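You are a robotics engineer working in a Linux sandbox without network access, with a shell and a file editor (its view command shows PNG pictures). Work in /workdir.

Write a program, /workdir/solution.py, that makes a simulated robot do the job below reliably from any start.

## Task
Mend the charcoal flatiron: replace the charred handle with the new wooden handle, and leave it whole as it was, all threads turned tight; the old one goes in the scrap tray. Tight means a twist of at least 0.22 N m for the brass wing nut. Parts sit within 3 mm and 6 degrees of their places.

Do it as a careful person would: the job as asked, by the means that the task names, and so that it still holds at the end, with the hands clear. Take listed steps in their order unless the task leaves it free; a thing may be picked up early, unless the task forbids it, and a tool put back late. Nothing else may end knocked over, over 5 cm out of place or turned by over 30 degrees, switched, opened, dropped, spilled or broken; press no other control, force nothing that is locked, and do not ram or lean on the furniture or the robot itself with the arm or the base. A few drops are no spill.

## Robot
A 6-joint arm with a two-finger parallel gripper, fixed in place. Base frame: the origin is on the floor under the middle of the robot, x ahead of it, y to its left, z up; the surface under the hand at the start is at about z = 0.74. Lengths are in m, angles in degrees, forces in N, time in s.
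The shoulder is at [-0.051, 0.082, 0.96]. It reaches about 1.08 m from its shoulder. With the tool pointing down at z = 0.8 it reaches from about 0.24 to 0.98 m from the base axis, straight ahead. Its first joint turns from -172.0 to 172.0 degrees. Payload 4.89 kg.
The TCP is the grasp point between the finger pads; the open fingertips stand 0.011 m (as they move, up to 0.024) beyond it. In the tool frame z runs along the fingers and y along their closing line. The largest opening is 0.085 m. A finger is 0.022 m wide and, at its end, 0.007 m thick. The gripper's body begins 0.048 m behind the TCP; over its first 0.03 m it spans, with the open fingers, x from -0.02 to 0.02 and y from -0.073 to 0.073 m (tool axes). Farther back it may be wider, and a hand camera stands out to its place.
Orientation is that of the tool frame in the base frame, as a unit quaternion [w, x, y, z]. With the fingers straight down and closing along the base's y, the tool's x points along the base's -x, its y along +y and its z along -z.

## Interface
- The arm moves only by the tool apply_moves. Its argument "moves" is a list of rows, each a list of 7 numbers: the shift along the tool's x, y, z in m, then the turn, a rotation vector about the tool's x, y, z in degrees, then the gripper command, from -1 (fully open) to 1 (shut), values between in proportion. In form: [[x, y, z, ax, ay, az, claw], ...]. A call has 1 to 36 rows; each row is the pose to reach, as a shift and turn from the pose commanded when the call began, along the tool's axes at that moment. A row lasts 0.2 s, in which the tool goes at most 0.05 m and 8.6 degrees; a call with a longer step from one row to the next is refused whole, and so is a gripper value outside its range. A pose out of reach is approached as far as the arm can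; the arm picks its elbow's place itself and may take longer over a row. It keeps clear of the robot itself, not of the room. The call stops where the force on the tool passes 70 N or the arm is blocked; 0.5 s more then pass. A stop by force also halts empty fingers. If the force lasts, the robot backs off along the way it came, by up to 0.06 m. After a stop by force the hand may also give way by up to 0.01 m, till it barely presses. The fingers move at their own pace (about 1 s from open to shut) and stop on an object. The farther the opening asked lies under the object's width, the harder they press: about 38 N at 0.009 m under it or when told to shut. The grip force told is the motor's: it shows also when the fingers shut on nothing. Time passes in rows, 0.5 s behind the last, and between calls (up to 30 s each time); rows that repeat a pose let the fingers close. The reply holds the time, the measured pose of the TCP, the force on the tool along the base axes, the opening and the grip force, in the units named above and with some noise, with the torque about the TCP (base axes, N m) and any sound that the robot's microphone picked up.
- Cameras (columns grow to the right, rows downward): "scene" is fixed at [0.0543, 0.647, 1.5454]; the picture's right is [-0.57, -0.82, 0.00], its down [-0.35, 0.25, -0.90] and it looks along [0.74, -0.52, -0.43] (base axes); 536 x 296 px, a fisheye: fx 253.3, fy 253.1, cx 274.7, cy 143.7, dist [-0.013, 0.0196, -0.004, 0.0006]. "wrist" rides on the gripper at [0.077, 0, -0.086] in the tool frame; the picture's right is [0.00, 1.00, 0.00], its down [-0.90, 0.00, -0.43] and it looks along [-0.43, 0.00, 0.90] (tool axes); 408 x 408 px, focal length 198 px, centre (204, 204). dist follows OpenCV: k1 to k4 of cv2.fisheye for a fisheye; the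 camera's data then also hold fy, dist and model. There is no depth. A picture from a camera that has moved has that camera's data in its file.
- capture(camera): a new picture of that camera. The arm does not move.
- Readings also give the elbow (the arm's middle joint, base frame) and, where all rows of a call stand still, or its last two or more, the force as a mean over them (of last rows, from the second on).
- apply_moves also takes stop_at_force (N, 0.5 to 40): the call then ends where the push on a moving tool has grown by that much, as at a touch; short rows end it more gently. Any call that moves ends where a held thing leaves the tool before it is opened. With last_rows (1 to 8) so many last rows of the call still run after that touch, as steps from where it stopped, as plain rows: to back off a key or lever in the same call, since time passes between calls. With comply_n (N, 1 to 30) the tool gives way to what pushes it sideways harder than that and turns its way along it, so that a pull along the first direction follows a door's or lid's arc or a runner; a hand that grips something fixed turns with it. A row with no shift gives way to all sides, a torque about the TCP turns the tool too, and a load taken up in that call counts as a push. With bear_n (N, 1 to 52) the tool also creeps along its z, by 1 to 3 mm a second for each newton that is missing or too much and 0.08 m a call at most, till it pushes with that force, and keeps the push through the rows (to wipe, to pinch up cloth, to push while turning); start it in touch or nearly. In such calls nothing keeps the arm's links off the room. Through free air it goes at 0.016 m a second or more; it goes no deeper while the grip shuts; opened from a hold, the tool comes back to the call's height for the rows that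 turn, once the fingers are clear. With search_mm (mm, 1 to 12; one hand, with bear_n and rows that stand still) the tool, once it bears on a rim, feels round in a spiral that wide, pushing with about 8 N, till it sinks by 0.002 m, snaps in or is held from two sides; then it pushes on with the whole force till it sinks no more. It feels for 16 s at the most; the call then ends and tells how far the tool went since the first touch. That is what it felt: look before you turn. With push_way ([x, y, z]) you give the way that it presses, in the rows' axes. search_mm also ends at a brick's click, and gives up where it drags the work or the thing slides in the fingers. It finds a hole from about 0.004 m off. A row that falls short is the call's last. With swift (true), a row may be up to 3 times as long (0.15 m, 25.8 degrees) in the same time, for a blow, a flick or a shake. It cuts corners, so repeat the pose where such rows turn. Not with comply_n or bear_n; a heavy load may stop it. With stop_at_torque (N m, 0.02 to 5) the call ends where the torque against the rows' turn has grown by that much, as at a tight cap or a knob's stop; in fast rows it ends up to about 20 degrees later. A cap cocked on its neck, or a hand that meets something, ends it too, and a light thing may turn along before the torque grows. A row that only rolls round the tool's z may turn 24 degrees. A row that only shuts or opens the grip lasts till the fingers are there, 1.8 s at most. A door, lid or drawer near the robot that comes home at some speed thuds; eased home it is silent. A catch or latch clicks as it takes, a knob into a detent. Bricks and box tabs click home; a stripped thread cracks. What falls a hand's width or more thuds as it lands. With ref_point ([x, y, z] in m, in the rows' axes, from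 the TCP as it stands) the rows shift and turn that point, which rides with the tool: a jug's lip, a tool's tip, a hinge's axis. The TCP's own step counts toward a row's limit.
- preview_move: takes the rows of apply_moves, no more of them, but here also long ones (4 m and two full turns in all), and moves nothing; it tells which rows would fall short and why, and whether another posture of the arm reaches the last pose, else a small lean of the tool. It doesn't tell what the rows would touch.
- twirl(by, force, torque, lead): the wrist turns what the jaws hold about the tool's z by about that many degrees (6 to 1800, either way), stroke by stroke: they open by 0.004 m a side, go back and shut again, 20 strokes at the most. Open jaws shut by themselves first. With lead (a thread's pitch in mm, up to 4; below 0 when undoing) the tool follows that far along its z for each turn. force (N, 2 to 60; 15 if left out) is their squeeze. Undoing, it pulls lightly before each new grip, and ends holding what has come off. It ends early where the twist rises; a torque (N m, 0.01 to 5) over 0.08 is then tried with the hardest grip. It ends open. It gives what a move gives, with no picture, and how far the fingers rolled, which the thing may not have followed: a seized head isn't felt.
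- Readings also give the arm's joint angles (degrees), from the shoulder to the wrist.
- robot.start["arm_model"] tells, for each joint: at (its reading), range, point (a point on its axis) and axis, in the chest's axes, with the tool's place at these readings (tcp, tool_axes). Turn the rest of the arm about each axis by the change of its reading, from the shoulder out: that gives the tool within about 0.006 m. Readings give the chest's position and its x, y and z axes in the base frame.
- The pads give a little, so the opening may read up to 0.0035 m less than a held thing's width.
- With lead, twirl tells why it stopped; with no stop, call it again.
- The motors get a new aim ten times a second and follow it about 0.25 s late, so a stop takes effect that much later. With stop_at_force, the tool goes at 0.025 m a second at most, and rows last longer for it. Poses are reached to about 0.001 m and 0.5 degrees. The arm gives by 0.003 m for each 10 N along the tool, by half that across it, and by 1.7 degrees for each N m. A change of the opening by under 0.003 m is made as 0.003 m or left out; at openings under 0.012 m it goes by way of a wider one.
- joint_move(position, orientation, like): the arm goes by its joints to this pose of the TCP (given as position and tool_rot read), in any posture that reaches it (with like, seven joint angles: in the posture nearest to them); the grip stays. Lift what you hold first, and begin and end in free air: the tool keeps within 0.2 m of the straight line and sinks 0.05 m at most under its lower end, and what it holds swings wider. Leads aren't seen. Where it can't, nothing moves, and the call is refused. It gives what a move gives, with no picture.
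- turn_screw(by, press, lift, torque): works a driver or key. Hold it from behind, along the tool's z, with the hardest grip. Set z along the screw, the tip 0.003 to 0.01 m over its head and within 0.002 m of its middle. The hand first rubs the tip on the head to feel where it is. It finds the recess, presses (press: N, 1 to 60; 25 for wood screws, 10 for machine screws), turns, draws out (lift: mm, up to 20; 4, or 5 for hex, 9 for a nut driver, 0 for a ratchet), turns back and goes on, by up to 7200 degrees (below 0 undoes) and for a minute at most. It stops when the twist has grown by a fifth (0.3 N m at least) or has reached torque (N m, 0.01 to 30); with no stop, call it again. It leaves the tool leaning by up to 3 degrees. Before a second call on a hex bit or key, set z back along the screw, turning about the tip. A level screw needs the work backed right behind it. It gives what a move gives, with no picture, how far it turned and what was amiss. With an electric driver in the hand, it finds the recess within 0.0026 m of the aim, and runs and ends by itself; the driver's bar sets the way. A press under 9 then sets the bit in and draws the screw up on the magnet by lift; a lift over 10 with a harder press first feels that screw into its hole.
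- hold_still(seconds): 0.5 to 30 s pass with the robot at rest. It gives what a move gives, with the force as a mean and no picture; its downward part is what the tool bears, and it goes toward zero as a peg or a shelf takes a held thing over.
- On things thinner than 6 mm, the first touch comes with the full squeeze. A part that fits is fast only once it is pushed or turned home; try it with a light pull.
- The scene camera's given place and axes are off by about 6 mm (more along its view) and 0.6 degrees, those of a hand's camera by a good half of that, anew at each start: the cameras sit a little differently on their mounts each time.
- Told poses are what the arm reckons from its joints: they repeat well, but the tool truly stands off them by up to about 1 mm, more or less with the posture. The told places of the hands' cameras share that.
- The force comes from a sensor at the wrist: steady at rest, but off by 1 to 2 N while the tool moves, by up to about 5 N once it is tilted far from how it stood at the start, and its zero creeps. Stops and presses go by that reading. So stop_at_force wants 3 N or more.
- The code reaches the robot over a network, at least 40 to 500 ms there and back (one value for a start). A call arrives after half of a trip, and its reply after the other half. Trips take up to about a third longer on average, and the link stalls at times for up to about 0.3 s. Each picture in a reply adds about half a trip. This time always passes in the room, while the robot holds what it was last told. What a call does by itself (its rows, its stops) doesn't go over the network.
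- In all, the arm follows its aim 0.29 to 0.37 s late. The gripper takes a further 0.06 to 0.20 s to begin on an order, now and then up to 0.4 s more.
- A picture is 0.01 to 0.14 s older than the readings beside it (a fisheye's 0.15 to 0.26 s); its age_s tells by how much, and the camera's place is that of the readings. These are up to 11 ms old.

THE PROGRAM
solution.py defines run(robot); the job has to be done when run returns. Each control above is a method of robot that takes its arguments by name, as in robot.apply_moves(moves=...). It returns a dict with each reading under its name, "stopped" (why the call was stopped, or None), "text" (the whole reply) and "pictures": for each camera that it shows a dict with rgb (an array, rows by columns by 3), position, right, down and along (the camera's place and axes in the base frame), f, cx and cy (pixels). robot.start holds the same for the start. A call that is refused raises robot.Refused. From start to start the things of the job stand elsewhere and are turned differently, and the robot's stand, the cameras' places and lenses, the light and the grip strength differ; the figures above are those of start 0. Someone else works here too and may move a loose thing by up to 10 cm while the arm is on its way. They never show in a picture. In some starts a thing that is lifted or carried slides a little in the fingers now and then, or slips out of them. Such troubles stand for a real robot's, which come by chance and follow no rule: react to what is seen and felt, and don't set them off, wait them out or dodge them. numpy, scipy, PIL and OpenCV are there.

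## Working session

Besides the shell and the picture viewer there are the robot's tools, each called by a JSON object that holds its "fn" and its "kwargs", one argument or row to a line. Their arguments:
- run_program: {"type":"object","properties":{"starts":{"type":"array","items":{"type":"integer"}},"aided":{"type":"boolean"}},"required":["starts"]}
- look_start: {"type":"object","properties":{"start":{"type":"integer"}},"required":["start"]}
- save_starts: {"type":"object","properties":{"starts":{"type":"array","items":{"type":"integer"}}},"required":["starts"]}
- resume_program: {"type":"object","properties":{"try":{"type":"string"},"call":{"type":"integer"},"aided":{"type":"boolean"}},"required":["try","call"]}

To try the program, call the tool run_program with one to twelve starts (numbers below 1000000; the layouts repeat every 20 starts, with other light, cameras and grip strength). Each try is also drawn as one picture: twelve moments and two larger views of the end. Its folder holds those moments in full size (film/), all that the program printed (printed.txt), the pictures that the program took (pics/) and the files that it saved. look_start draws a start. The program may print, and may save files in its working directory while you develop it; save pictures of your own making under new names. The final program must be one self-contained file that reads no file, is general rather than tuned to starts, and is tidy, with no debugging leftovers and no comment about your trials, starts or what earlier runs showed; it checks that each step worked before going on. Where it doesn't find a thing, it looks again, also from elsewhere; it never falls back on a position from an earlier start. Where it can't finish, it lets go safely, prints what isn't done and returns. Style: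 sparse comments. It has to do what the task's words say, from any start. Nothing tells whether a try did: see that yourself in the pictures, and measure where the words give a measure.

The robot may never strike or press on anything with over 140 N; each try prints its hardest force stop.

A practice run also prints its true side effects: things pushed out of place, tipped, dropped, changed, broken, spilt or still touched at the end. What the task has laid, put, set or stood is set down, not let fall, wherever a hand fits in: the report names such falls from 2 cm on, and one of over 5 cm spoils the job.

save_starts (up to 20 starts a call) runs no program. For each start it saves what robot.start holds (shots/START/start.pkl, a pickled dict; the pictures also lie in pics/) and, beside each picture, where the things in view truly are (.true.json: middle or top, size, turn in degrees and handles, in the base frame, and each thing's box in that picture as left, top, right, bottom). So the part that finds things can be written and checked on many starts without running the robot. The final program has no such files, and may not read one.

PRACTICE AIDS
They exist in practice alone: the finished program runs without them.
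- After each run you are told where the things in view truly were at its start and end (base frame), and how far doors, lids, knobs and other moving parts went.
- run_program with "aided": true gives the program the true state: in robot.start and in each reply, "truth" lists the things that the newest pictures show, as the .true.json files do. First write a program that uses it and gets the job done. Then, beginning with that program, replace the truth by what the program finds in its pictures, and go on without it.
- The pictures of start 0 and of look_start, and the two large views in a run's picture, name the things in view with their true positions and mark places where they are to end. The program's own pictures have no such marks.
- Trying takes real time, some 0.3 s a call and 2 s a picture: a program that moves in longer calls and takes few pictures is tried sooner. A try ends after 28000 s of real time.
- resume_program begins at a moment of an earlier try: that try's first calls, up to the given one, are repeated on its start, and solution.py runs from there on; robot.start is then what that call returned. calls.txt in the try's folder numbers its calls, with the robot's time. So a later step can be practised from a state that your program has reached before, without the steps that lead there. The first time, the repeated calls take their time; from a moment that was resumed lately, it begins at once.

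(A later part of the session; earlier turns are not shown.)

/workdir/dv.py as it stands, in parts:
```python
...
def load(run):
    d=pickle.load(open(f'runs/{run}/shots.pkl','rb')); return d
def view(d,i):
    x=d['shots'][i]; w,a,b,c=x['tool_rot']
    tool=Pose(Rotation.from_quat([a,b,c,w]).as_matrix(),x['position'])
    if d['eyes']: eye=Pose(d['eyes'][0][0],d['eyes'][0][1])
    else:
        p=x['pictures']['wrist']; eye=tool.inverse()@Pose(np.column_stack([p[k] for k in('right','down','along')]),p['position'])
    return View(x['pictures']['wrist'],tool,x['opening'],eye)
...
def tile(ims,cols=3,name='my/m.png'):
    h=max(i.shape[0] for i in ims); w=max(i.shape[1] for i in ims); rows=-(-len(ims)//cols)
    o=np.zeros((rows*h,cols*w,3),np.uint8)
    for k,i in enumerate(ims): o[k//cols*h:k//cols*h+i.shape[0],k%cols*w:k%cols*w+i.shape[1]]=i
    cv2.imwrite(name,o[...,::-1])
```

```bash
cd /workdir && grep -v "stroke\|tighten" runs/014_start6/log.txt | cut -c1-210 | head -170
```

```text
#2 SHOT 0 find_iron.look
#3 t3 find_iron.look_from.travel.roll p[ 278.6  416.3 1098.8] y57.4 l0.1 j-12 F[0.  0.3 0.1] M-0.01 o85.1 g0
#4 t6 find_iron.look_from.travel.move p[ 597.4  412.9 1040.7] y37.4 l0.2 j-11 F[0.2 0.1 0.1] M0.01 o85.1 g0
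#6 SHOT 1 find_iron.look_from.look
#7 t9 calibrate.survey.overview.look_from.travel.move p[ 617.9  380.3 1041.6] y0.3 l0.0 j22 F[-0.5  0.3  1.6] M0.0 o85.1 g0
#9 SHOT 2 calibrate.survey.overview.look_from.look
      fit work board p[660.  372.5 753.2] y90.2 t0.0 s0.92  TRUE d[5.  2.5 7.2] y90.0 t0
      fit new handle p[689.9 124.  760. ] y40.7 t6.6 s0.81  TRUE d[1.5 6.9 8.2] y36.0 t0
      fit new handle p[756.4 167.8 754.4] y35.5 t1.8 s0.42  TRUE d[68.7 51.8  2.7] y36.0 t0
      iron flatiron p[649.1 377.  873.2] y-89.5 t0.0 s0.92  TRUE d[4.2 1.2 4.4] y90.0 t0 | tray scrap tray p[654.8 607.7 753.2] y90.0 t0.0 s0.00
#10 t15 calibrate.look_from.travel.roll p[ 617.6  380.4 1041.1] y158.1 l0.2 j-135 F[0.3 0.3 0.6] M0.01 o85.1 g0
#11 t16 calibrate.look_from.travel.move p[648.1 437.5 958.4] y161.4 l0.2 j-135 F[0.7 0.  1.2] M0.0 o85.1 g0
#13 SHOT 3 calibrate.look_from.look
#14 t20 calibrate.look_from.travel.roll p[648.6 437.  958.3] y70.8 l0.3 j-45 F[0.1 0.  0.3] M0.03 o85.1 g0
#15 t22 calibrate.look_from.travel.move p[649.9 316.6 958.3] y61.8 l0.1 j-45 F[0.4 0.2 0.7] M0.01 o85.1 g0
#17 SHOT 4 calibrate.look_from.look
#18 t25 calibrate.look_from.travel.roll p[649.9 317.1 958.1] y-28.6 l0.3 j45 F[0.7 0.3 0.3] M0.01 o85.1 g0
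#19 t26 calibrate.look_from.travel.move p[649.9 317.1 958.2] y-28.2 l0.2 j45 F[0.6 0.6 0.3] M0.01 o85.1 g0
#21 SHOT 5 calibrate.look_from.look
#22 t29 calibrate.look_from.travel.roll p[649.5 317.  958.1] y-118.2 l0.1 j135 F[ 0.2 -0.1  0.4] M0.01 o85.1 g0
#23 t31 calibrate.look_from.travel.move p[648.  437.7 958.5] y-108.8 l0.3 j135 F[ 0.8 -0.1  0.2] M0.01 o85.1 g0
#25 SHOT 6 calibrate.look_from.look
#26 t34 calibrate.move p[645.5 375.6 957.4] y-108.7 l0.3 j130 F[0.  0.6 0.9] M0.0 o13.2 g1
#27 t36 calibrate.move p[645.  375.8 934.2] y-108.7 l0.4 j130 F[0.6 0.1 0.8] M0.0 o0.0 g24
#28 t39 calibrate.touch.move p[644.9 375.5 916.6] y-108.7 l0.4 j130 F[ 0.1 -0.4  1.7] M0.01 o0.0 g24 stopped in row 15: force
#29 t41 calibrate.touch.bear.move p[644.9 375.5 916.6] y-108.7 l0.3 j130 F[-0.2 -0.5  5. ] M0.01 o0.0 g27
#30 t42 calibrate.rise.move p[644.9 375.5 953.7] y-108.7 l0.4 j130 F[-0.5  0.3 -0.2] M0.0 o0.0 g24
      iron flatiron p[645.2 375.8 871.4] y-89.9 t0.0 s0.89  TRUE d[ 0.3 -0.   2.6] y90.0 t0 | tray scrap tray p[654.8 607.7 753.2] y90.0 t0.0 s0.00
      eye [[-0.003016232871955483, -0.9056847237430009, -0.42394113213726564], [0.9999869682318359, -0.0009855393059588762, -0.005009199414896935], [0.0041189447391205385, -0.42395071634665366, 0.90567589368570
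#31 t44 <lambda>.remove_nut.survey.overview.look_from.travel.roll p[645.1 375.8 953. ] y-1.0 l0.1 j23 F[0.5 0.4 1.3] M0.01 o0.0 g24
#32 t46 <lambda>.remove_nut.survey.overview.look_from.travel.move p[ 615.1  375.6 1039.1] y-0.0 l0.3 j22 F[ 0.   0.  -0.2] M0.0 o73.9 g0
#34 SHOT 7 <lambda>.remove_nut.survey.overview.look_from.look
      fit work board p[655.3 370.6 751.4] y90.0 t0.0 s0.97  TRUE d[0.3 0.6 5.4] y90.0 t0
      fit new handle p[684.7 122.1 758.5] y39.8 t6.1 s0.87  TRUE d[-3.5  5.   6.7] y36.0 t0
      fit new handle p[752.4 166.1 751.9] y36.1 t1.8 s0.43  TRUE d[64.8 50.1  0.2] y36.0 t0
      fit new handle p[629.3  76.6 754.1] y38.4 t2.4 s0.32  TRUE d[-59.  -39.6   2.4] y36.0 t0
      iron flatiron p[645.1 376.3 871.4] y-89.8 t0.0 s0.92  TRUE d[ 0.1 -0.5  2.6] y90.0 t0 | tray scrap tray p[650.8 607.  751.4] y90.0 t0.0 s0.00
#35 t51 <lambda>.remove_nut.look_at_stud.look_from.travel.move p[644.6 445.2 951.2] y0.0 l0.2 j27 F[0.7 0.  0.5] M0.0 o46.8 g0
#36 t52 <lambda>.remove_nut.look_at_stud.look_from.travel.move p[644.8 443.7 942. ] y0.0 l0.2 j27 F[ 0.7 -0.1  0.8] M0.01 o46.8 g0
#38 SHOT 8 <lambda>.remove_nut.look_at_stud.look_from.look
      iron flatiron p[645.3 376.5 871.4] y-90.2 t0.0 s0.80  TRUE d[ 0.3 -0.3  2.6] y90.0 t0 | tray scrap tray p[650.8 607.  751.4] y90.0 t0.0 s0.00
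      fit wing nut p[645.6 444.  887.1] y-90.6 t0.0 s0.75  TRUE d[ 0.6  0.  -1. ] y90.0 t0
#40 t61 <lambda>.remove_nut.let_go_and_look.jaws p[645.1 443.8 916.8] y-26.1 l0.2 j53 F[0.  0.2 0.2] M0.01 o46.8 g0
#41 t62 <lambda>.remove_nut.let_go_and_look.move p[646.1 444.2 931.7] y-26.6 l0.2 j53 F[ 0.3 -0.4  0.4] M0.0 o46.8 g0
#43 SHOT 9 <lambda>.remove_nut.let_go_and_look.look
      iron flatiron p[645.3 376.  871.4] y-90.5 t0.0 s0.72  TRUE d[ 0.2 -0.8  2.6] y90.0 t0 | tray scrap tray p[650.8 607.  751.4] y90.0 t0.0 s0.00
      fit wing nut p[645.5 443.8 888. ] y-49.8 t0.0 s0.70  TRUE d[ 0.5 -0.2 -0.1] y131.0 t0
#45 t71 <lambda>.remove_nut.move p[645.  443.  917.2] y40.3 l0.3 j-14 F[-0.7 -1.9  0.7] M0.0 o35.6 g32
#47 t78 <lambda>.remove_nut.move p[645.5 443.4 917.7] y40.0 l0.2 j-13 F[-0.1  0.2  0.4] M0.02 o35.6 g30
#49 t86 <lambda>.remove_nut.move p[645.3 443.4 918.4] y40.1 l0.1 j-13 F[ 0.  -0.1  0.5] M0.0 o35.6 g36
#51 t94 <lambda>.remove_nut.move p[645.3 443.4 918.3] y40.1 l0.2 j-13 F[-0.5 -0.7  0.5] M0.01 o35.6 g30
#53 t102 <lambda>.remove_nut.move p[645.3 443.4 919.4] y40.1 l0.2 j-13 F[-0.7 -0.3  0.1] M0.02 o35.6 g36
#55 t110 <lambda>.remove_nut.move p[645.6 443.5 920.2] y40.1 l0.2 j-13 F[ 0.3 -0.2  0.6] M0.01 o35.6 g30
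#57 t118 <lambda>.remove_nut.move p[645.9 443.9 920.5] y40.4 l0.2 j-14 F[2.8 0.2 0. ] M-0.02 o35.6 g37
#59 t126 <lambda>.remove_nut.move p[645.5 443.6 920.8] y40.1 l0.0 j-14 F[-0.9 -0.9  0.2] M0.03 o35.6 g29
#61 t134 <lambda>.remove_nut.move p[645.5 443.6 921.4] y40.0 l0.1 j-13 F[-0.1 -0.3  0.8] M0.03 o35.6 g36
#63 t142 <lambda>.remove_nut.move p[645.4 443.5 921.8] y40.0 l0.3 j-13 F[-0.2  0.   0.1] M0.03 o35.6 g30
#65 t150 <lambda>.remove_nut.move p[645.5 444.  922.5] y40.3 l0.3 j-14 F[0.2 0.1 1. ] M0.04 o35.6 g36
#67 t158 <lambda>.remove_nut.bear.move p[645.5 443.6 925.2] y40.0 l0.1 j-13 F[-0.   0.   0.2] M0.0 o35.6 g30
#68 t160 <lambda>.remove_nut.bear.move p[645.5 443.4 927.2] y40.0 l0.1 j-13 F[ 0.5 -0.1  0.2] M0.0 o35.6 g30
#69 t162 <lambda>.remove_nut.bear.move p[645.4 443.8 928.9] y40.0 l0.1 j-13 F[ 0.3 -0.2 -0. ] M0.0 o35.6 g30
#70 t164 <lambda>.remove_nut.move p[645.4 443.6 938.2] y40.0 l0.1 j-13 F[ 0.3  0.1 -0.1] M-0.01 o35.6 g30
#71 t165 <lambda>.remove_nut.rise.move p[645.5 443.7 951.4] y40.0 l0.1 j-13 F[ 0.8  0.5 -0.6] M-0.01 o35.6 g30
#73 SHOT 10 <lambda>.remove_nut.look_at_held.look
      fit wing nut p[645.9 444.  920.7] y-48.8 t0.8 s0.91  TRUE d[ 0.8 -0.1 -1.4] y132.0 t0
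      held [-0.4 -0.1 30.6] [-125.5  128.2   -1. ]
#74 t168 <lambda>.remove_nut.put_aside.set_down.travel.move p[554.6 273.8 951.4] y-1.4 l0.9 j16 F[ 1.  -0.5  0.5] M0.01 o35.6 g30
#75 t170 <lambda>.remove_nut.put_aside.set_down.travel.move p[554.4 273.8 821.8] y-1.3 l0.9 j16 F[0.6 0.  0.5] M0.0 o35.6 g30
#76 t172 <lambda>.remove_nut.put_aside.set_down.move p[555.1 273.2 794.5] y-1.3 l1.0 j16 F[0.7 0.  0.8] M0.0 o35.6 g30
#77 t175 <lambda>.remove_nut.put_aside.set_down.touch.move p[555.3 273.4 781.3] y-1.3 l1.0 j16 F[0.5 0.1 1.4] M0.01 o35.6 g30 stopped in row 12: force
#78 t177 <lambda>.remove_nut.put_aside.set_down.touch.bear.move p[555.3 273.4 781.3] y-1.3 l1.0 j16 F[ 0.1 -0.4  3.8] M0.01 o35.6 g30
#79 t178 <lambda>.remove_nut.put_aside.set_down.move p[555.3 273.4 781.3] y-1.3 l1.0 j16 F[ 0.3 -0.4  3.7] M0.02 o35.6 g30
#80 t180 <lambda>.remove_nut.put_aside.set_down.jaws p[555.2 273.5 780.4] y-1.3 l1.0 j16 F[0.4 0.  1.4] M0.01 o47.6 g0
#81 t182 <lambda>.remove_nut.put_aside.set_down.move p[556.2 273.6 850.3] y-1.3 l0.8 j16 F[0.7 0.3 0.1] M-0.01 o47.6 g0
#82 t183 <lambda>.remove_nut.survey.overview.look_from.travel.rise.move p[556.1 273.4 951.4] y-1.3 l0.8 j16 F[ 0.1  0.3 -0.1] M-0.01 o47.6 g0
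#83 t185 <lambda>.remove_nut.survey.overview.look_from.travel.move p[ 615.9  376.7 1039.1] y-0.6 l0.3 j23 F[ 0.5 -0.1  0.4] M0.01 o85.1 g0
#85 SHOT 11 <lambda>.remove_nut.survey.overview.look_from.look
      fit work board p[655.2 370.6 751.4] y90.0 t0.0 s0.97  TRUE d[0.2 0.6 5.4] y90.0 t0
      fit new handle p[684.9 122.  758.2] y39.9 t6.0 s0.81  TRUE d[-3.3  5.   6.5] y36.0 t0
      fit new handle p[755.  167.6 752. ] y35.8 t1.6 s0.41  TRUE d[67.2 51.5  0.3] y36.0 t0
      fit new handle p[629.1  76.8 754. ] y38.3 t2.9 s0.31  TRUE d[-59.3 -39.5   2.3] y36.0 t0
      iron flatiron p[645.2 376.3 871.4] y-89.9 t0.0 s0.91  TRUE d[ 0.2 -0.5  2.6] y90.0 t0 | tray scrap tray p[650.9 607.  751.4] y90.0 t0.0 s0.00
#86 t189 <lambda>.remove_nut.look_at_stud.look_from.travel.move p[646.2 308.  950.7] y0.0 l0.5 j16 F[-0.2  0.2  1. ] M0.0 o47.3 g0
#87 t190 <lambda>.remove_nut.look_at_stud.look_from.travel.move p[644.8 308.4 941.6] y0.0 l0.4 j16 F[0.3 0.3 0.6] M0.0 o47.3 g0
#89 SHOT 12 <lambda>.remove_nut.look_at_stud.look_from.look
      iron flatiron p[645.  376.  871.4] y-89.9 t0.0 s0.91  TRUE d[ 0.1 -0.8  2.6] y90.0 t0 | tray scrap tray p[650.9 607.  751.4] y90.0 t0.0 s0.00
      fit wing nut p[645.2 307.8 887.3] y-90.5 t0.0 s0.72  TRUE d[ 0.2 -0.2 -0.8] y90.0 t0
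#91 t199 <lambda>.remove_nut.let_go_and_look.jaws p[645.1 307.8 915.9] y-26.2 l0.1 j42 F[0.6 0.4 1.3] M0.0 o47.6 g0
#92 t200 <lambda>.remove_nut.let_go_and_look.move p[645.2 307.9 932. ] y-26.2 l0.2 j42 F[-0.3  0.3  0.1] M0.0 o47.6 g0
#94 SHOT 13 <lambda>.remove_nut.let_go_and_look.look
      iron flatiron p[645.3 375.9 871.4] y-89.8 t0.0 s0.93  TRUE d[ 0.4 -0.9  2.6] y90.0 t0 | tray scrap tray p[650.9 607.  751.4] y90.0 t0.0 s0.00
      fit wing nut p[645.6 307.9 887.2] y-49.4 t0.0 s0.63  TRUE d[ 0.6 -0.1 -0.9] y131.0 t0
#96 t209 <lambda>.remove_nut.move p[645.1 307.2 916.6] y41.0 l0.4 j-25 F[-3.7  0.   0.6] M-0.02 o35.6 g32
#98 t217 <lambda>.remove_nut.move p[645.4 307.4 917.3] y40.7 l0.3 j-25 F[-0.7  0.1  0.5] M0.04 o35.6 g29
#100 t225 <lambda>.remove_nut.move p[645.7 307.7 917.4] y40.7 l0.0 j-25 F[-0.1  0.2  0.6] M0.01 o35.6 g36
#102 t233 <lambda>.remove_nut.move p[645.1 307.4 918. ] y40.9 l0.2 j-25 F[ 0.  -0.3  0.2] M0.04 o35.6 g30
#104 t242 <lambda>.remove_nut.move p[645.2 307.4 918.6] y40.5 l0.1 j-24 F[0.1 0.3 0.6] M0.02 o35.6 g36
#106 t250 <lambda>.remove_nut.move p[645.6 307.8 918.7] y40.5 l0.1 j-24 F[-0.3 -0.3  0.4] M0.01 o35.6 g30
#108 t258 <lambda>.remove_nut.move p[645.6 307.8 919.8] y40.5 l0.3 j-24 F[-0.1  0.3  2. ] M0.03 o35.6 g37
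#110 t265 <lambda>.remove_nut.move p[645.3 307.5 920. ] y40.6 l0.2 j-25 F[-0.3  0.8  0.7] M0.03 o35.6 g30
#112 t273 <lambda>.remove_nut.move p[645.5 307.7 920.4] y40.7 l0.0 j-25 F[-0.2 -0.8  0.3] M0.01 o35.6 g37
#114 t281 <lambda>.remove_nut.move p[645.2 307.4 920.8] y40.7 l0.1 j-25 F[-0.4  0.   0.5] M0.02 o35.6 g30
#116 t288 <lambda>.remove_nut.move p[645.3 307.6 921.8] y40.7 l0.1 j-25 F[-0.4  0.4  0.3] M0.01 o35.6 g36
#118 t297 <lambda>.remove_nut.bear.move p[645.7 307.9 924.7] y40.7 l0.3 j-25 F[0.3 0.  0.1] M0.0 o35.6 g29
#119 t299 <lambda>.remove_nut.bear.move p[646.1 307.9 925.6] y40.7 l0.3 j-25 F[ 0.4  0.3 -0.3] M-0.01 o35.6 g30
#120 t300 <lambda>.remove_nut.bear.move p[646.1 307.9 927.5] y40.7 l0.3 j-25 F[ 0.4  0.3 -0.4] M-0.01 o35.6 g29
#121 t302 <lambda>.remove_nut.move p[645.8 307.9 938.1] y40.7 l0.3 j-25 F[ 0.4  0.  -0.2] M-0.01 o35.6 g30
#122 t304 <lambda>.remove_nut.rise.move p[645.6 307.8 951.8] y40.7 l0.3 j-25 F[-0.3  0.5 -0.5] M0.0 o35.6 g29
#124 SHOT 14 <lambda>.remove_nut.look_at_held.look
      fit wing nut p[645.8 308.  922.5] y-47.7 t0.9 s0.89  TRUE d[ 0.9  0.1 -1.7] y134.0 t2
      held [-0.2  0.  29.1] [ 125.  -128.4   -1.3]
#125 t308 <lambda>.remove_nut.put_aside.set_down.travel.roll p[645.6 307.9 951.3] y-173.1 l0.1 j-171 F[0.4 0.3 0.3] M0.0 o35.6 g29
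#126 t309 <lambda>.remove_nut.put_aside.set_down.travel.move p[555.6 201.2 951.1] y178.5 l1.0 j-171 F[0.5 0.1 0. ] M-0.01 o35.6 g30
#127 t311 <lambda>.remove_nut.put_aside.set_down.travel.move p[555.6 201.4 820.7] y178.5 l1.0 j-171 F[0.3 0.3 0.4] M0.01 o35.6 g30
#128 t313 <lambda>.remove_nut.put_aside.set_down.move p[555.9 201.5 792.9] y178.5 l1.0 j-171 F[0.4 0.  0.2] M0.01 o35.6 g29
#129 t316 <lambda>.remove_nut.put_aside.set_down.touch.move p[556.6 201.7 779.9] y178.5 l1.0 j-171 F[0.4 0.  1.1] M0.0 o35.6 g30 stopped in row 11: force
#130 t317 <lambda>.remove_nut.put_aside.set_down.touch.bear.move p[556.6 201.7 779.9] y178.5 l1.0 j-171 F[-0.6 -0.1  4.2] M0.0 o35.6 g29
#131 t318 <lambda>.remove_nut.put_aside.set_down.move p[556.6 201.7 779.9] y178.5 l1.0 j-171 F[-0.6  0.   4.4] M0.01 o35.6 g30
#132 t320 <lambda>.remove_nut.put_aside.set_down.jaws p[556.3 201.8 778.6] y178.5 l1.0 j-171 F[-0.2  0.1  2.2] M0.02 o47.6 g0
#133 t322 <lambda>.remove_nut.put_aside.set_down.move p[557.8 201.9 849.2] y178.5 l1.0 j-171 F[ 0.1 -0.1  0. ] M0.01 o47.6 g0
#134 t324 scrap_old_handle.find_handle.overviews.survey.overview.look_from.travel.rise.move p[557.3 201.7 951.3] y178.5 l1.0 j-171 F[-0.1  0.1 -0.2] M0.01 o47.6 g0
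#135 t326 scrap_old_handle.find_handle.overviews.survey.overview.look_from.travel.roll p[557.8 201.8 951. ] y3.2 l1.2 j4 F[ 0.   0.6 -0.1] M0.0 o47.6 g0
#136 t328 scrap_old_handle.find_handle.overviews.survey.overview.look_from.travel.move p[ 615.4  376.2 1039.1] y0.5 l0.3 j22 F[0.2 0.1 0. ] M0.01 o85.1 g0
#138 SHOT 15 scrap_old_handle.find_handle.overviews.survey.overview.look_from.look
      fit work board p[655.1 370.1 751.4] y89.9 t0.0 s0.97  TRUE d[0.1 0.1 5.4] y90.0 t0
      fit new handle p[684.5 121.7 758.7] y39.7 t5.8 s0.82  TRUE d[-3.7  4.6  6.9] y36.0 t0
      fit new handle p[754.3 166.6 752. ] y35.8 t1.6 s0.40  TRUE d[66.5 50.5  0.3] y36.0 t0
      fit new handle p[628.6  75.7 754.2] y38.6 t2.5 s0.32  TRUE d[-59.8 -40.5   2.5] y36.0 t0
      iron flatiron p[645.2 376.1 871.4] y-89.9 t0.0 s0.91  TRUE d[ 0.3 -0.7  2.6] y90.0 t0 | tray scrap tray p[650.9 606.8 751.4] y90.0 t0.0 s0.00
      fit charred handle p[768.8 623.7 753.7] y91.7 t8.2 s0.43  TRUE d[ 124.2  247.5 -118.1] y90.0 t0
      fit charred handle p[647.1 375.3 869. ] y90.0 t0.4 s0.94  TRUE d[ 1.1 -0.6 -2.7] y90.0 t0
      fit charred handle p[653.4 369.1 854.2] y91.1 t3.4 s0.67  TRUE d[  7.8  -7.3 -17.6] y90.0 t0
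#139 t334 scrap_old_handle.find_handle.examine.look_from.travel.move p[824.  375.8 958.5] y0.0 l0.2 j17 F[-0.2  0.2 -0.1] M0.0 o85.1 g0
#141 SHOT 16 scrap_old_handle.find_handle.examine.look_from.look
#142 t338 scrap_old_handle.find_handle.examine.look_from.travel.move p[691.5 375.8 958.9] y0.0 l0.3 j20 F[1.  0.  0.8] M0.0 o85.1 g0
#144 SHOT 17 scrap_old_handle.find_handle.examine.look_from.look
      fit charred handle p[646.8 375.  870.2] y90.2 t2.1 s0.89  TRUE d[ 0.5 -1.1 -1.5] y90.0 t0
#145 t341 scrap_old_handle.take_handle.take.travel.roll p[692.  375.5 958.8] y-91.5 l0.2 j112 F[0.3 0.  0.4] M0.0 o85.1 g0
#146 t342 scrap_old_handle.take_handle.take.travel.move p[644.9 375.9 951.8] y-89.8 l0.2 j111 F[0.5 0.  0.1] M0.01 o47.3 g0
#147 t343 scrap_old_handle.take_handle.take.travel.move p[645.3 375.7 947.5] y-89.8 l0.1 j111 F[1.  0.1 0.5] M0.01 o47.3 g0
#149 SHOT 18 scrap_old_handle.take_handle.take.look
      fit charred handle p[646.  375.2 870.1] y-89.8 t0.0 s0.95  TRUE d[ 0.  -0.8 -1.6] y90.0 t0
#150 t346 scrap_old_handle.take_handle.take.move p[647.  374.9 931.2] y-89.8 l0.1 j111 F[ 0.  -0.3  0.5] M0.01 o47.3 g0
#151 t349 scrap_old_handle.take_handle.take.move p[646.4 375.4 895.5] y-89.8 l0.1 j111 F[-0.4 -0.3  0.5] M0.01 o47.3 g0
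#152 t351 scrap_old_handle.take_handle.take.jaws p[646.4 375.4 895.8] y-89.8 l0.1 j111 F[-0.5 -0.4  0.8] M-0.02 o28.0 g36
#153 t353 scrap_old_handle.take_handle.move p[646.  375.4 926.1] y-89.8 l0.1 j111 F[ 0.3  0.2 -0.6] M0.01 o28.0 g37
#154 t354 scrap_old_handle.travel.rise.move p[645.8 375.3 950.8] y-89.8 l0.1 j111 F[ 0.3  0.5 -0.5] M0.01 o28.0 g37
#155 t356 scrap_old_handle.travel.roll p[645.9 375.4 950.7] y85.2 l0.1 j-64 F[0.1 0.1 0. ] M0.0 o28.0 g37
#156 t358 scrap_old_handle.travel.roll p[645.9 375.5 951.1] y164.7 l0.2 j-143 F[ 0.6  0.3 -0.5] M0.01 o28.0 g37
#157 t360 scrap_old_handle.travel.move p[651.3 606.4 950.7] y179.8 l0.4 j-143 F[ 0.5  0.1 -0.3] M0.0 o28.0 g36
#159 SHOT 19 scrap_old_handle.look_at_held.look
      fit charred handle p[651.  606.6 925.4] y179.7 t0.4 s0.92  TRUE d[ 0.1 -0.5 -2.3] y0.0 t0
      held [-0.2 -0.1 25.9] [ -0.  179.9  -0. ]
#160 t363 scrap_old_handle.set_down.travel.move p[649.4 604.2 951.5] y179.8 l0.3 j-143 F[ 0.3  0.3 -0.6] M-0.01 o28.0 g37
#161 t364 scrap_old_handle.set_down.travel.move p[649.3 604.  821.2] y179.8 l0.1 j-143 F[0.7 0.3 0.5] M0.02 o28.0 g37
#162 t366 scrap_old_handle.set_down.move p[649.  604.9 793.6] y179.8 l0.1 j-143 F[0.3 0.1 0. ] M0.0 o28.0 g37
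#163 t369 scrap_old_handle.set_down.touch.move p[649.  604.9 779.7] y179.8 l0.1 j-143 F[0.6 0.1 0.8] M0.01 o28.0 g37 stopped in row 12: force
#164 t371 scrap_old_handle.set_down.touch.bear.move p[649.1 605.  779.5] y179.8 l0.1 j-143 F[0.1 0.4 3.1] M0.02 o28.0 g37
#165 t372 scrap_old_handle.set_down.move p[649.1 605.  779.5] y179.8 l0.1 j-143 F[0.3 0.5 3.5] M0.01 o28.0 g37
#166 t374 scrap_old_handle.set_down.jaws p[648.9 605.1 778.5] y-179.7 l0.1 j-144 F[0.1 0.6 1.7] M0.01 o47.6 g0
#167 t376 scrap_old_handle.set_down.move p[649.  604.4 848.8] y-179.7 l0.2 j-144 F[0.2 0.3 0.3] M0.01 o47.6 g0
#169 SHOT 20 scrap_old_handle.look
      fit charred handle p[648.7 605.1 753.8] y-179.9 t0.5 s0.97  TRUE d[-0.2 -0.9 -1.9] y0.0 t0
#170 t379 fit_new_handle.find_handle.overviews.survey.overview.look_from.travel.rise.move p[648.8 604.2 951.8] y-179.7 l0.3 j-144 F[0.2 0.  0. ] M0.01 o47.6 g0
#171 t381 fit_new_handle.find_handle.overviews.survey.overview.look_from.travel.roll p[649.  604.2 951.3] y13.9 l0.3 j23 F[0.2 0.3 0.5] M0.0 o47.6 g0
#172 t384 fit_new_handle.find_handle.overviews.survey.overview.look_from.travel.move p[ 615.1  375.9 1039.3] y0.3 l0.1 j22 F[0.3 0.  0.4] M0.01 o85.1 g0
#174 SHOT 21 fit_new_handle.find_handle.overviews.survey.overview.look_from.look
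      fit work board p[655.3 370.5 751.4] y90.0 t0.0 s0.97  TRUE d[0.3 0.5 5.4] y90.0 t0
      fit new handle p[684.9 122.1 758.7] y40.2 t6.4 s0.80  TRUE d[-3.4  5.   6.9] y36.0 t0
      fit new handle p[754.5 167.2 751.9] y35.8 t1.9 s0.41  TRUE d[66.8 51.1  0.2] y36.0 t0
```

```bash
cd /workdir && python3 - <<'E'
import json,glob,numpy as np
for s in range(20):
    T={}
    for f in glob.glob(f'shots/{s}/pics/*.true.json'):
        for t in json.load(open(f))['things']:
            T.setdefault(t['name'],t)
    ir=T.get('charred handle'); 
    fl=T.get('charcoal flatiron')
    out=f"{s:2d} "
    for n,t in T.items():
        if 'nut' in n: continue
        c=t.get('centre',t.get('top'))
        out+=f"| {n[:8]} {c[0]:.3f} {c[1]:.3f} y{t['yaw']:.0f} "
    print(out)
E
sed -n 171,330p runs/014_start6/log.txt | grep -v "stroke\|tighten" | cut -c1-180 | head -5; python3 - <<'E'
import sys; sys.path.insert(0,'/workdir')
import os; os.chdir('/workdir')
from dv import *
ims=[]
for r,i in (('014_start6',21),('014_start3',7),('014_start8',7),('014_start18',7)):
    d=load(r); v=view(d,i); ims.append(cv2.resize(np.clip(v.rgb,0,255).astype(np.uint8),None,fx=1.7,fy=1.7))
tile(ims,2)
E
```

```text
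 0 | new wood 0.130 0.685 y159 | charred  0.426 0.655 y0 | scrap 0.655 0.650 y0 | charcoal 0.413 0.655 y0 
 1 | new wood 0.143 -0.736 y-45 | charred  0.376 -0.645 y0 | scrap 0.605 -0.650 y0 
 2 | new wood 0.099 0.731 y-7 | charred  0.376 0.655 y0 | scrap 0.605 0.650 y0 
 3 | new wood 0.118 0.757 y-125 | charred  0.376 0.655 y0 | scrap 0.605 0.650 y0 | charcoal 0.363 0.655 y0 | teal wor 0.370 0.645 y0 
 4 | new wood 0.145 0.592 y1 | charred  0.426 0.655 y0 | scrap 0.655 0.650 y0 
 5 | new wood 0.069 0.740 y-135 | charred  0.326 0.755 y0 | scrap 0.555 0.750 y0 
 6 | new wood 0.688 0.116 y36 | charred  0.645 0.376 y90 | scrap 0.650 0.605 y90 
 7 | new wood 0.297 0.609 y76 | charred  0.476 0.705 y0 | scrap 0.705 0.700 y0 
 8 | new wood 0.597 0.046 y40 | charred  0.645 0.376 y90 | scrap 0.650 0.605 y90 
 9 | new wood 0.030 0.737 y137 | charred  0.326 0.705 y0 | scrap 0.555 0.700 y0 
10 | new wood 0.156 0.701 y-55 | charred  0.426 0.655 y0 | scrap 0.655 0.650 y0 
11 | new wood 0.012 0.747 y50 | charred  0.276 0.705 y0 | scrap 0.505 0.700 y0 
12 | new wood 0.189 0.608 y-44 | charred  0.476 0.655 y0 | scrap 0.705 0.650 y0 
13 | new wood 0.098 0.683 y28 | charred  0.376 0.655 y0 | scrap 0.605 0.650 y0 
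14 | new wood 0.103 0.769 y12 | charred  0.376 0.705 y0 | scrap 0.605 0.700 y0 
15 | new wood 0.601 0.046 y112 | charred  0.645 0.276 y90 | scrap 0.650 0.505 y90 | charcoal 0.645 0.262 y90 | teal wor 0.655 0.270 y90 
16 | new wood 0.687 0.066 y115 | charred  0.645 0.376 y90 | scrap 0.650 0.605 y90 | charcoal 0.645 0.362 y90 | teal wor 0.655 0.370 y90 
17 | new wood 0.037 0.662 y102 | charred  0.276 0.705 y0 | scrap 0.505 0.700 y0 | charcoal 0.262 0.705 y0 
18 | new wood 0.212 0.681 y124 | charred  0.476 0.705 y0 | scrap 0.705 0.700 y0 
19 | new wood 0.108 0.741 y-53 | charred  0.376 0.705 y0 | scrap 0.605 0.700 y0 
#152 t351 scrap_old_handle.take_handle.take.jaws p[646.4 375.4 895.8] y-89.8 l0.1 j111 F[-0.5 -0.4  0.8] M-0.02 o28.0 g36
#153 t353 scrap_old_handle.take_handle.move p[646.  375.4 926.1] y-89.8 l0.1 j111 F[ 0.3  0.2 -0.6] M0.01 o28.0 g37
#154 t354 scrap_old_handle.travel.rise.move p[645.8 375.3 950.8] y-89.8 l0.1 j111 F[ 0.3  0.5 -0.5] M0.01 o28.0 g37
#155 t356 scrap_old_handle.travel.roll p[645.9 375.4 950.7] y85.2 l0.1 j-64 F[0.1 0.1 0. ] M0.0 o28.0 g37
#156 t358 scrap_old_handle.travel.roll p[645.9 375.5 951.1] y164.7 l0.2 j-143 F[ 0.6  0.3 -0.5] M0.01 o28.0 g37
```

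View /workdir/my/m.png

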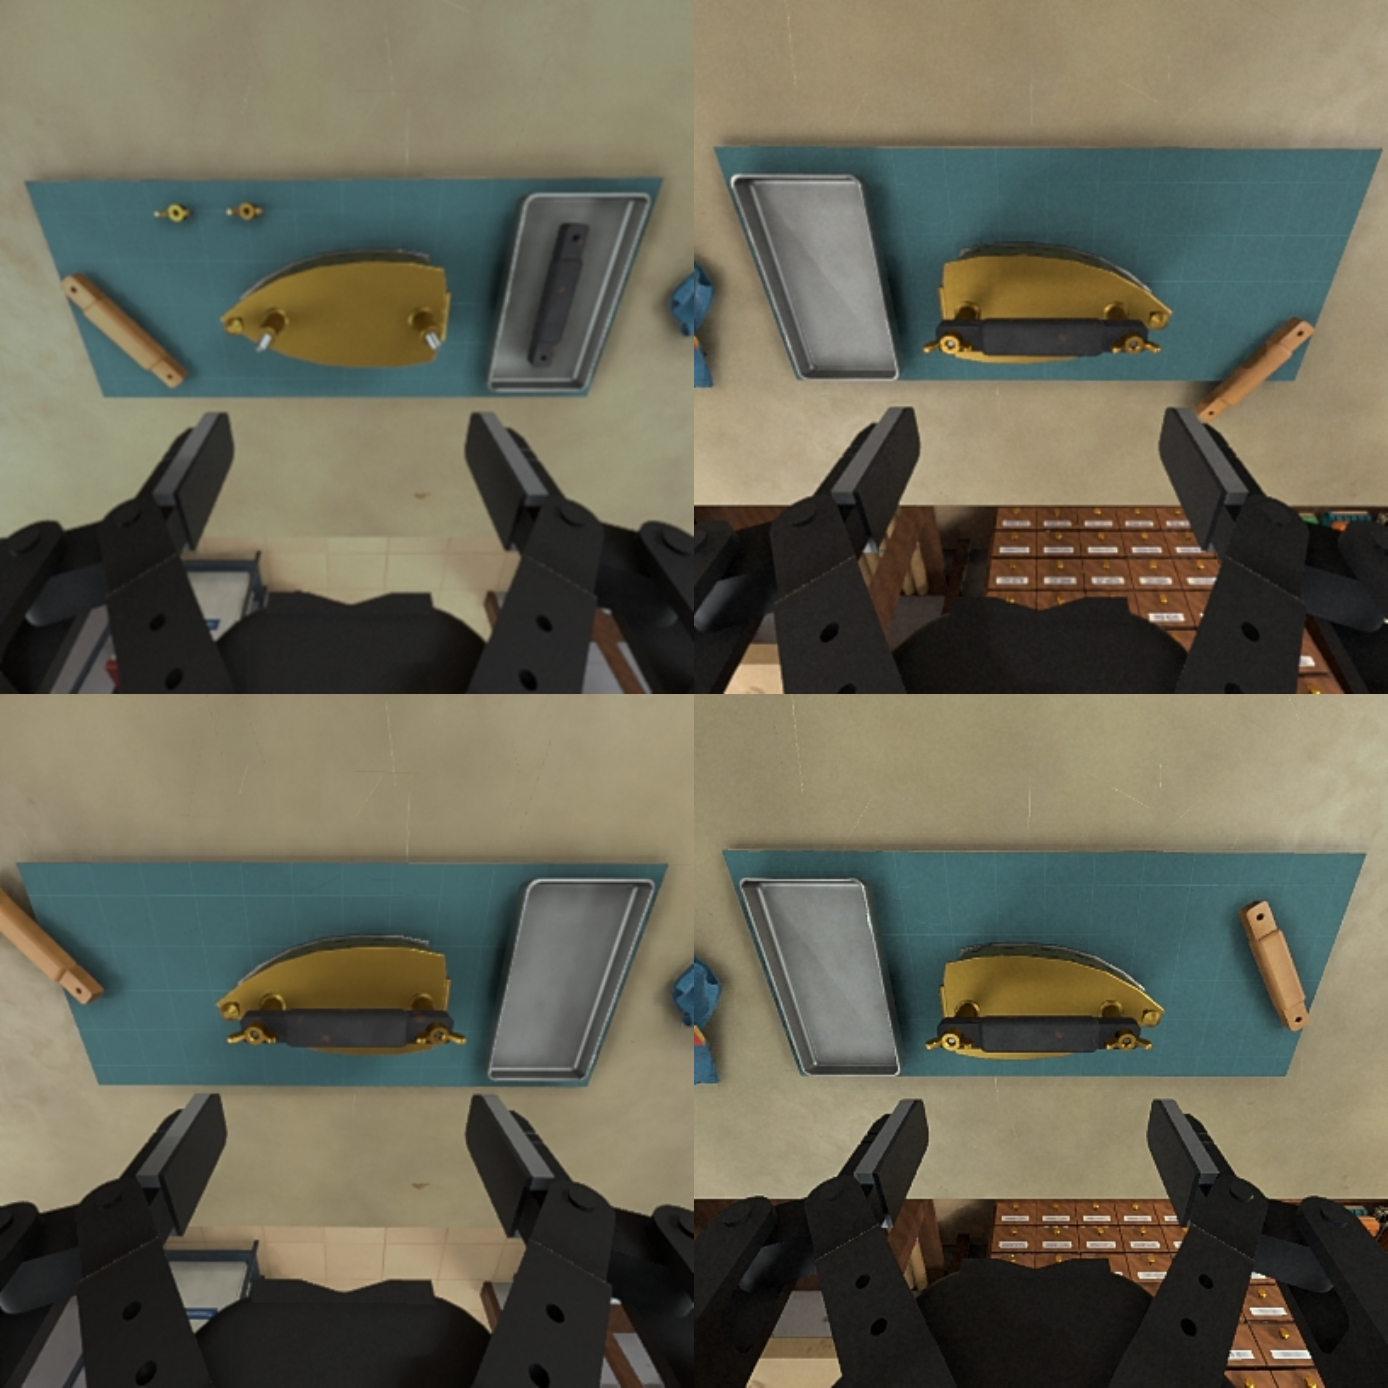

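```bash
cd /workdir && python3 - <<'E'
from dv import *
ims=[cv2.imread(f'shots/{s}/pics/000_scene.png')[...,::-1] for s in (0,1,5,6,7,11,15,17,19)]
tile(ims,3)
import pickle
d=pickle.load(open('shots/0/start.pkl','rb'))
print({k:np.round(v,3).tolist() for k,v in d['arm_model'].items() if k in('point','axis','tcp')})
E
```

```text
{'point': [[0.06, 0.0, 0.0], [-0.051, 0.082, 0.0], [-0.051, 0.082, 0.0], [0.07, 0.025, 0.424], [0.304, 0.34, 0.428], [0.202, 0.415, 0.428], [0.261, 0.496, 0.328]], 'axis': [[0.0, 0.0, 1.0], [-0.803, 0.596, 0.0], [0.0, 0.0, 0.0], [-0.803, 0.596, 0.0], [0.803, -0.596, 0.0], [-0.596, -0.803, 0.001], [0.0, -0.001, -1.0]], 'tcp': [0.261, 0.495, 0.186]}
```

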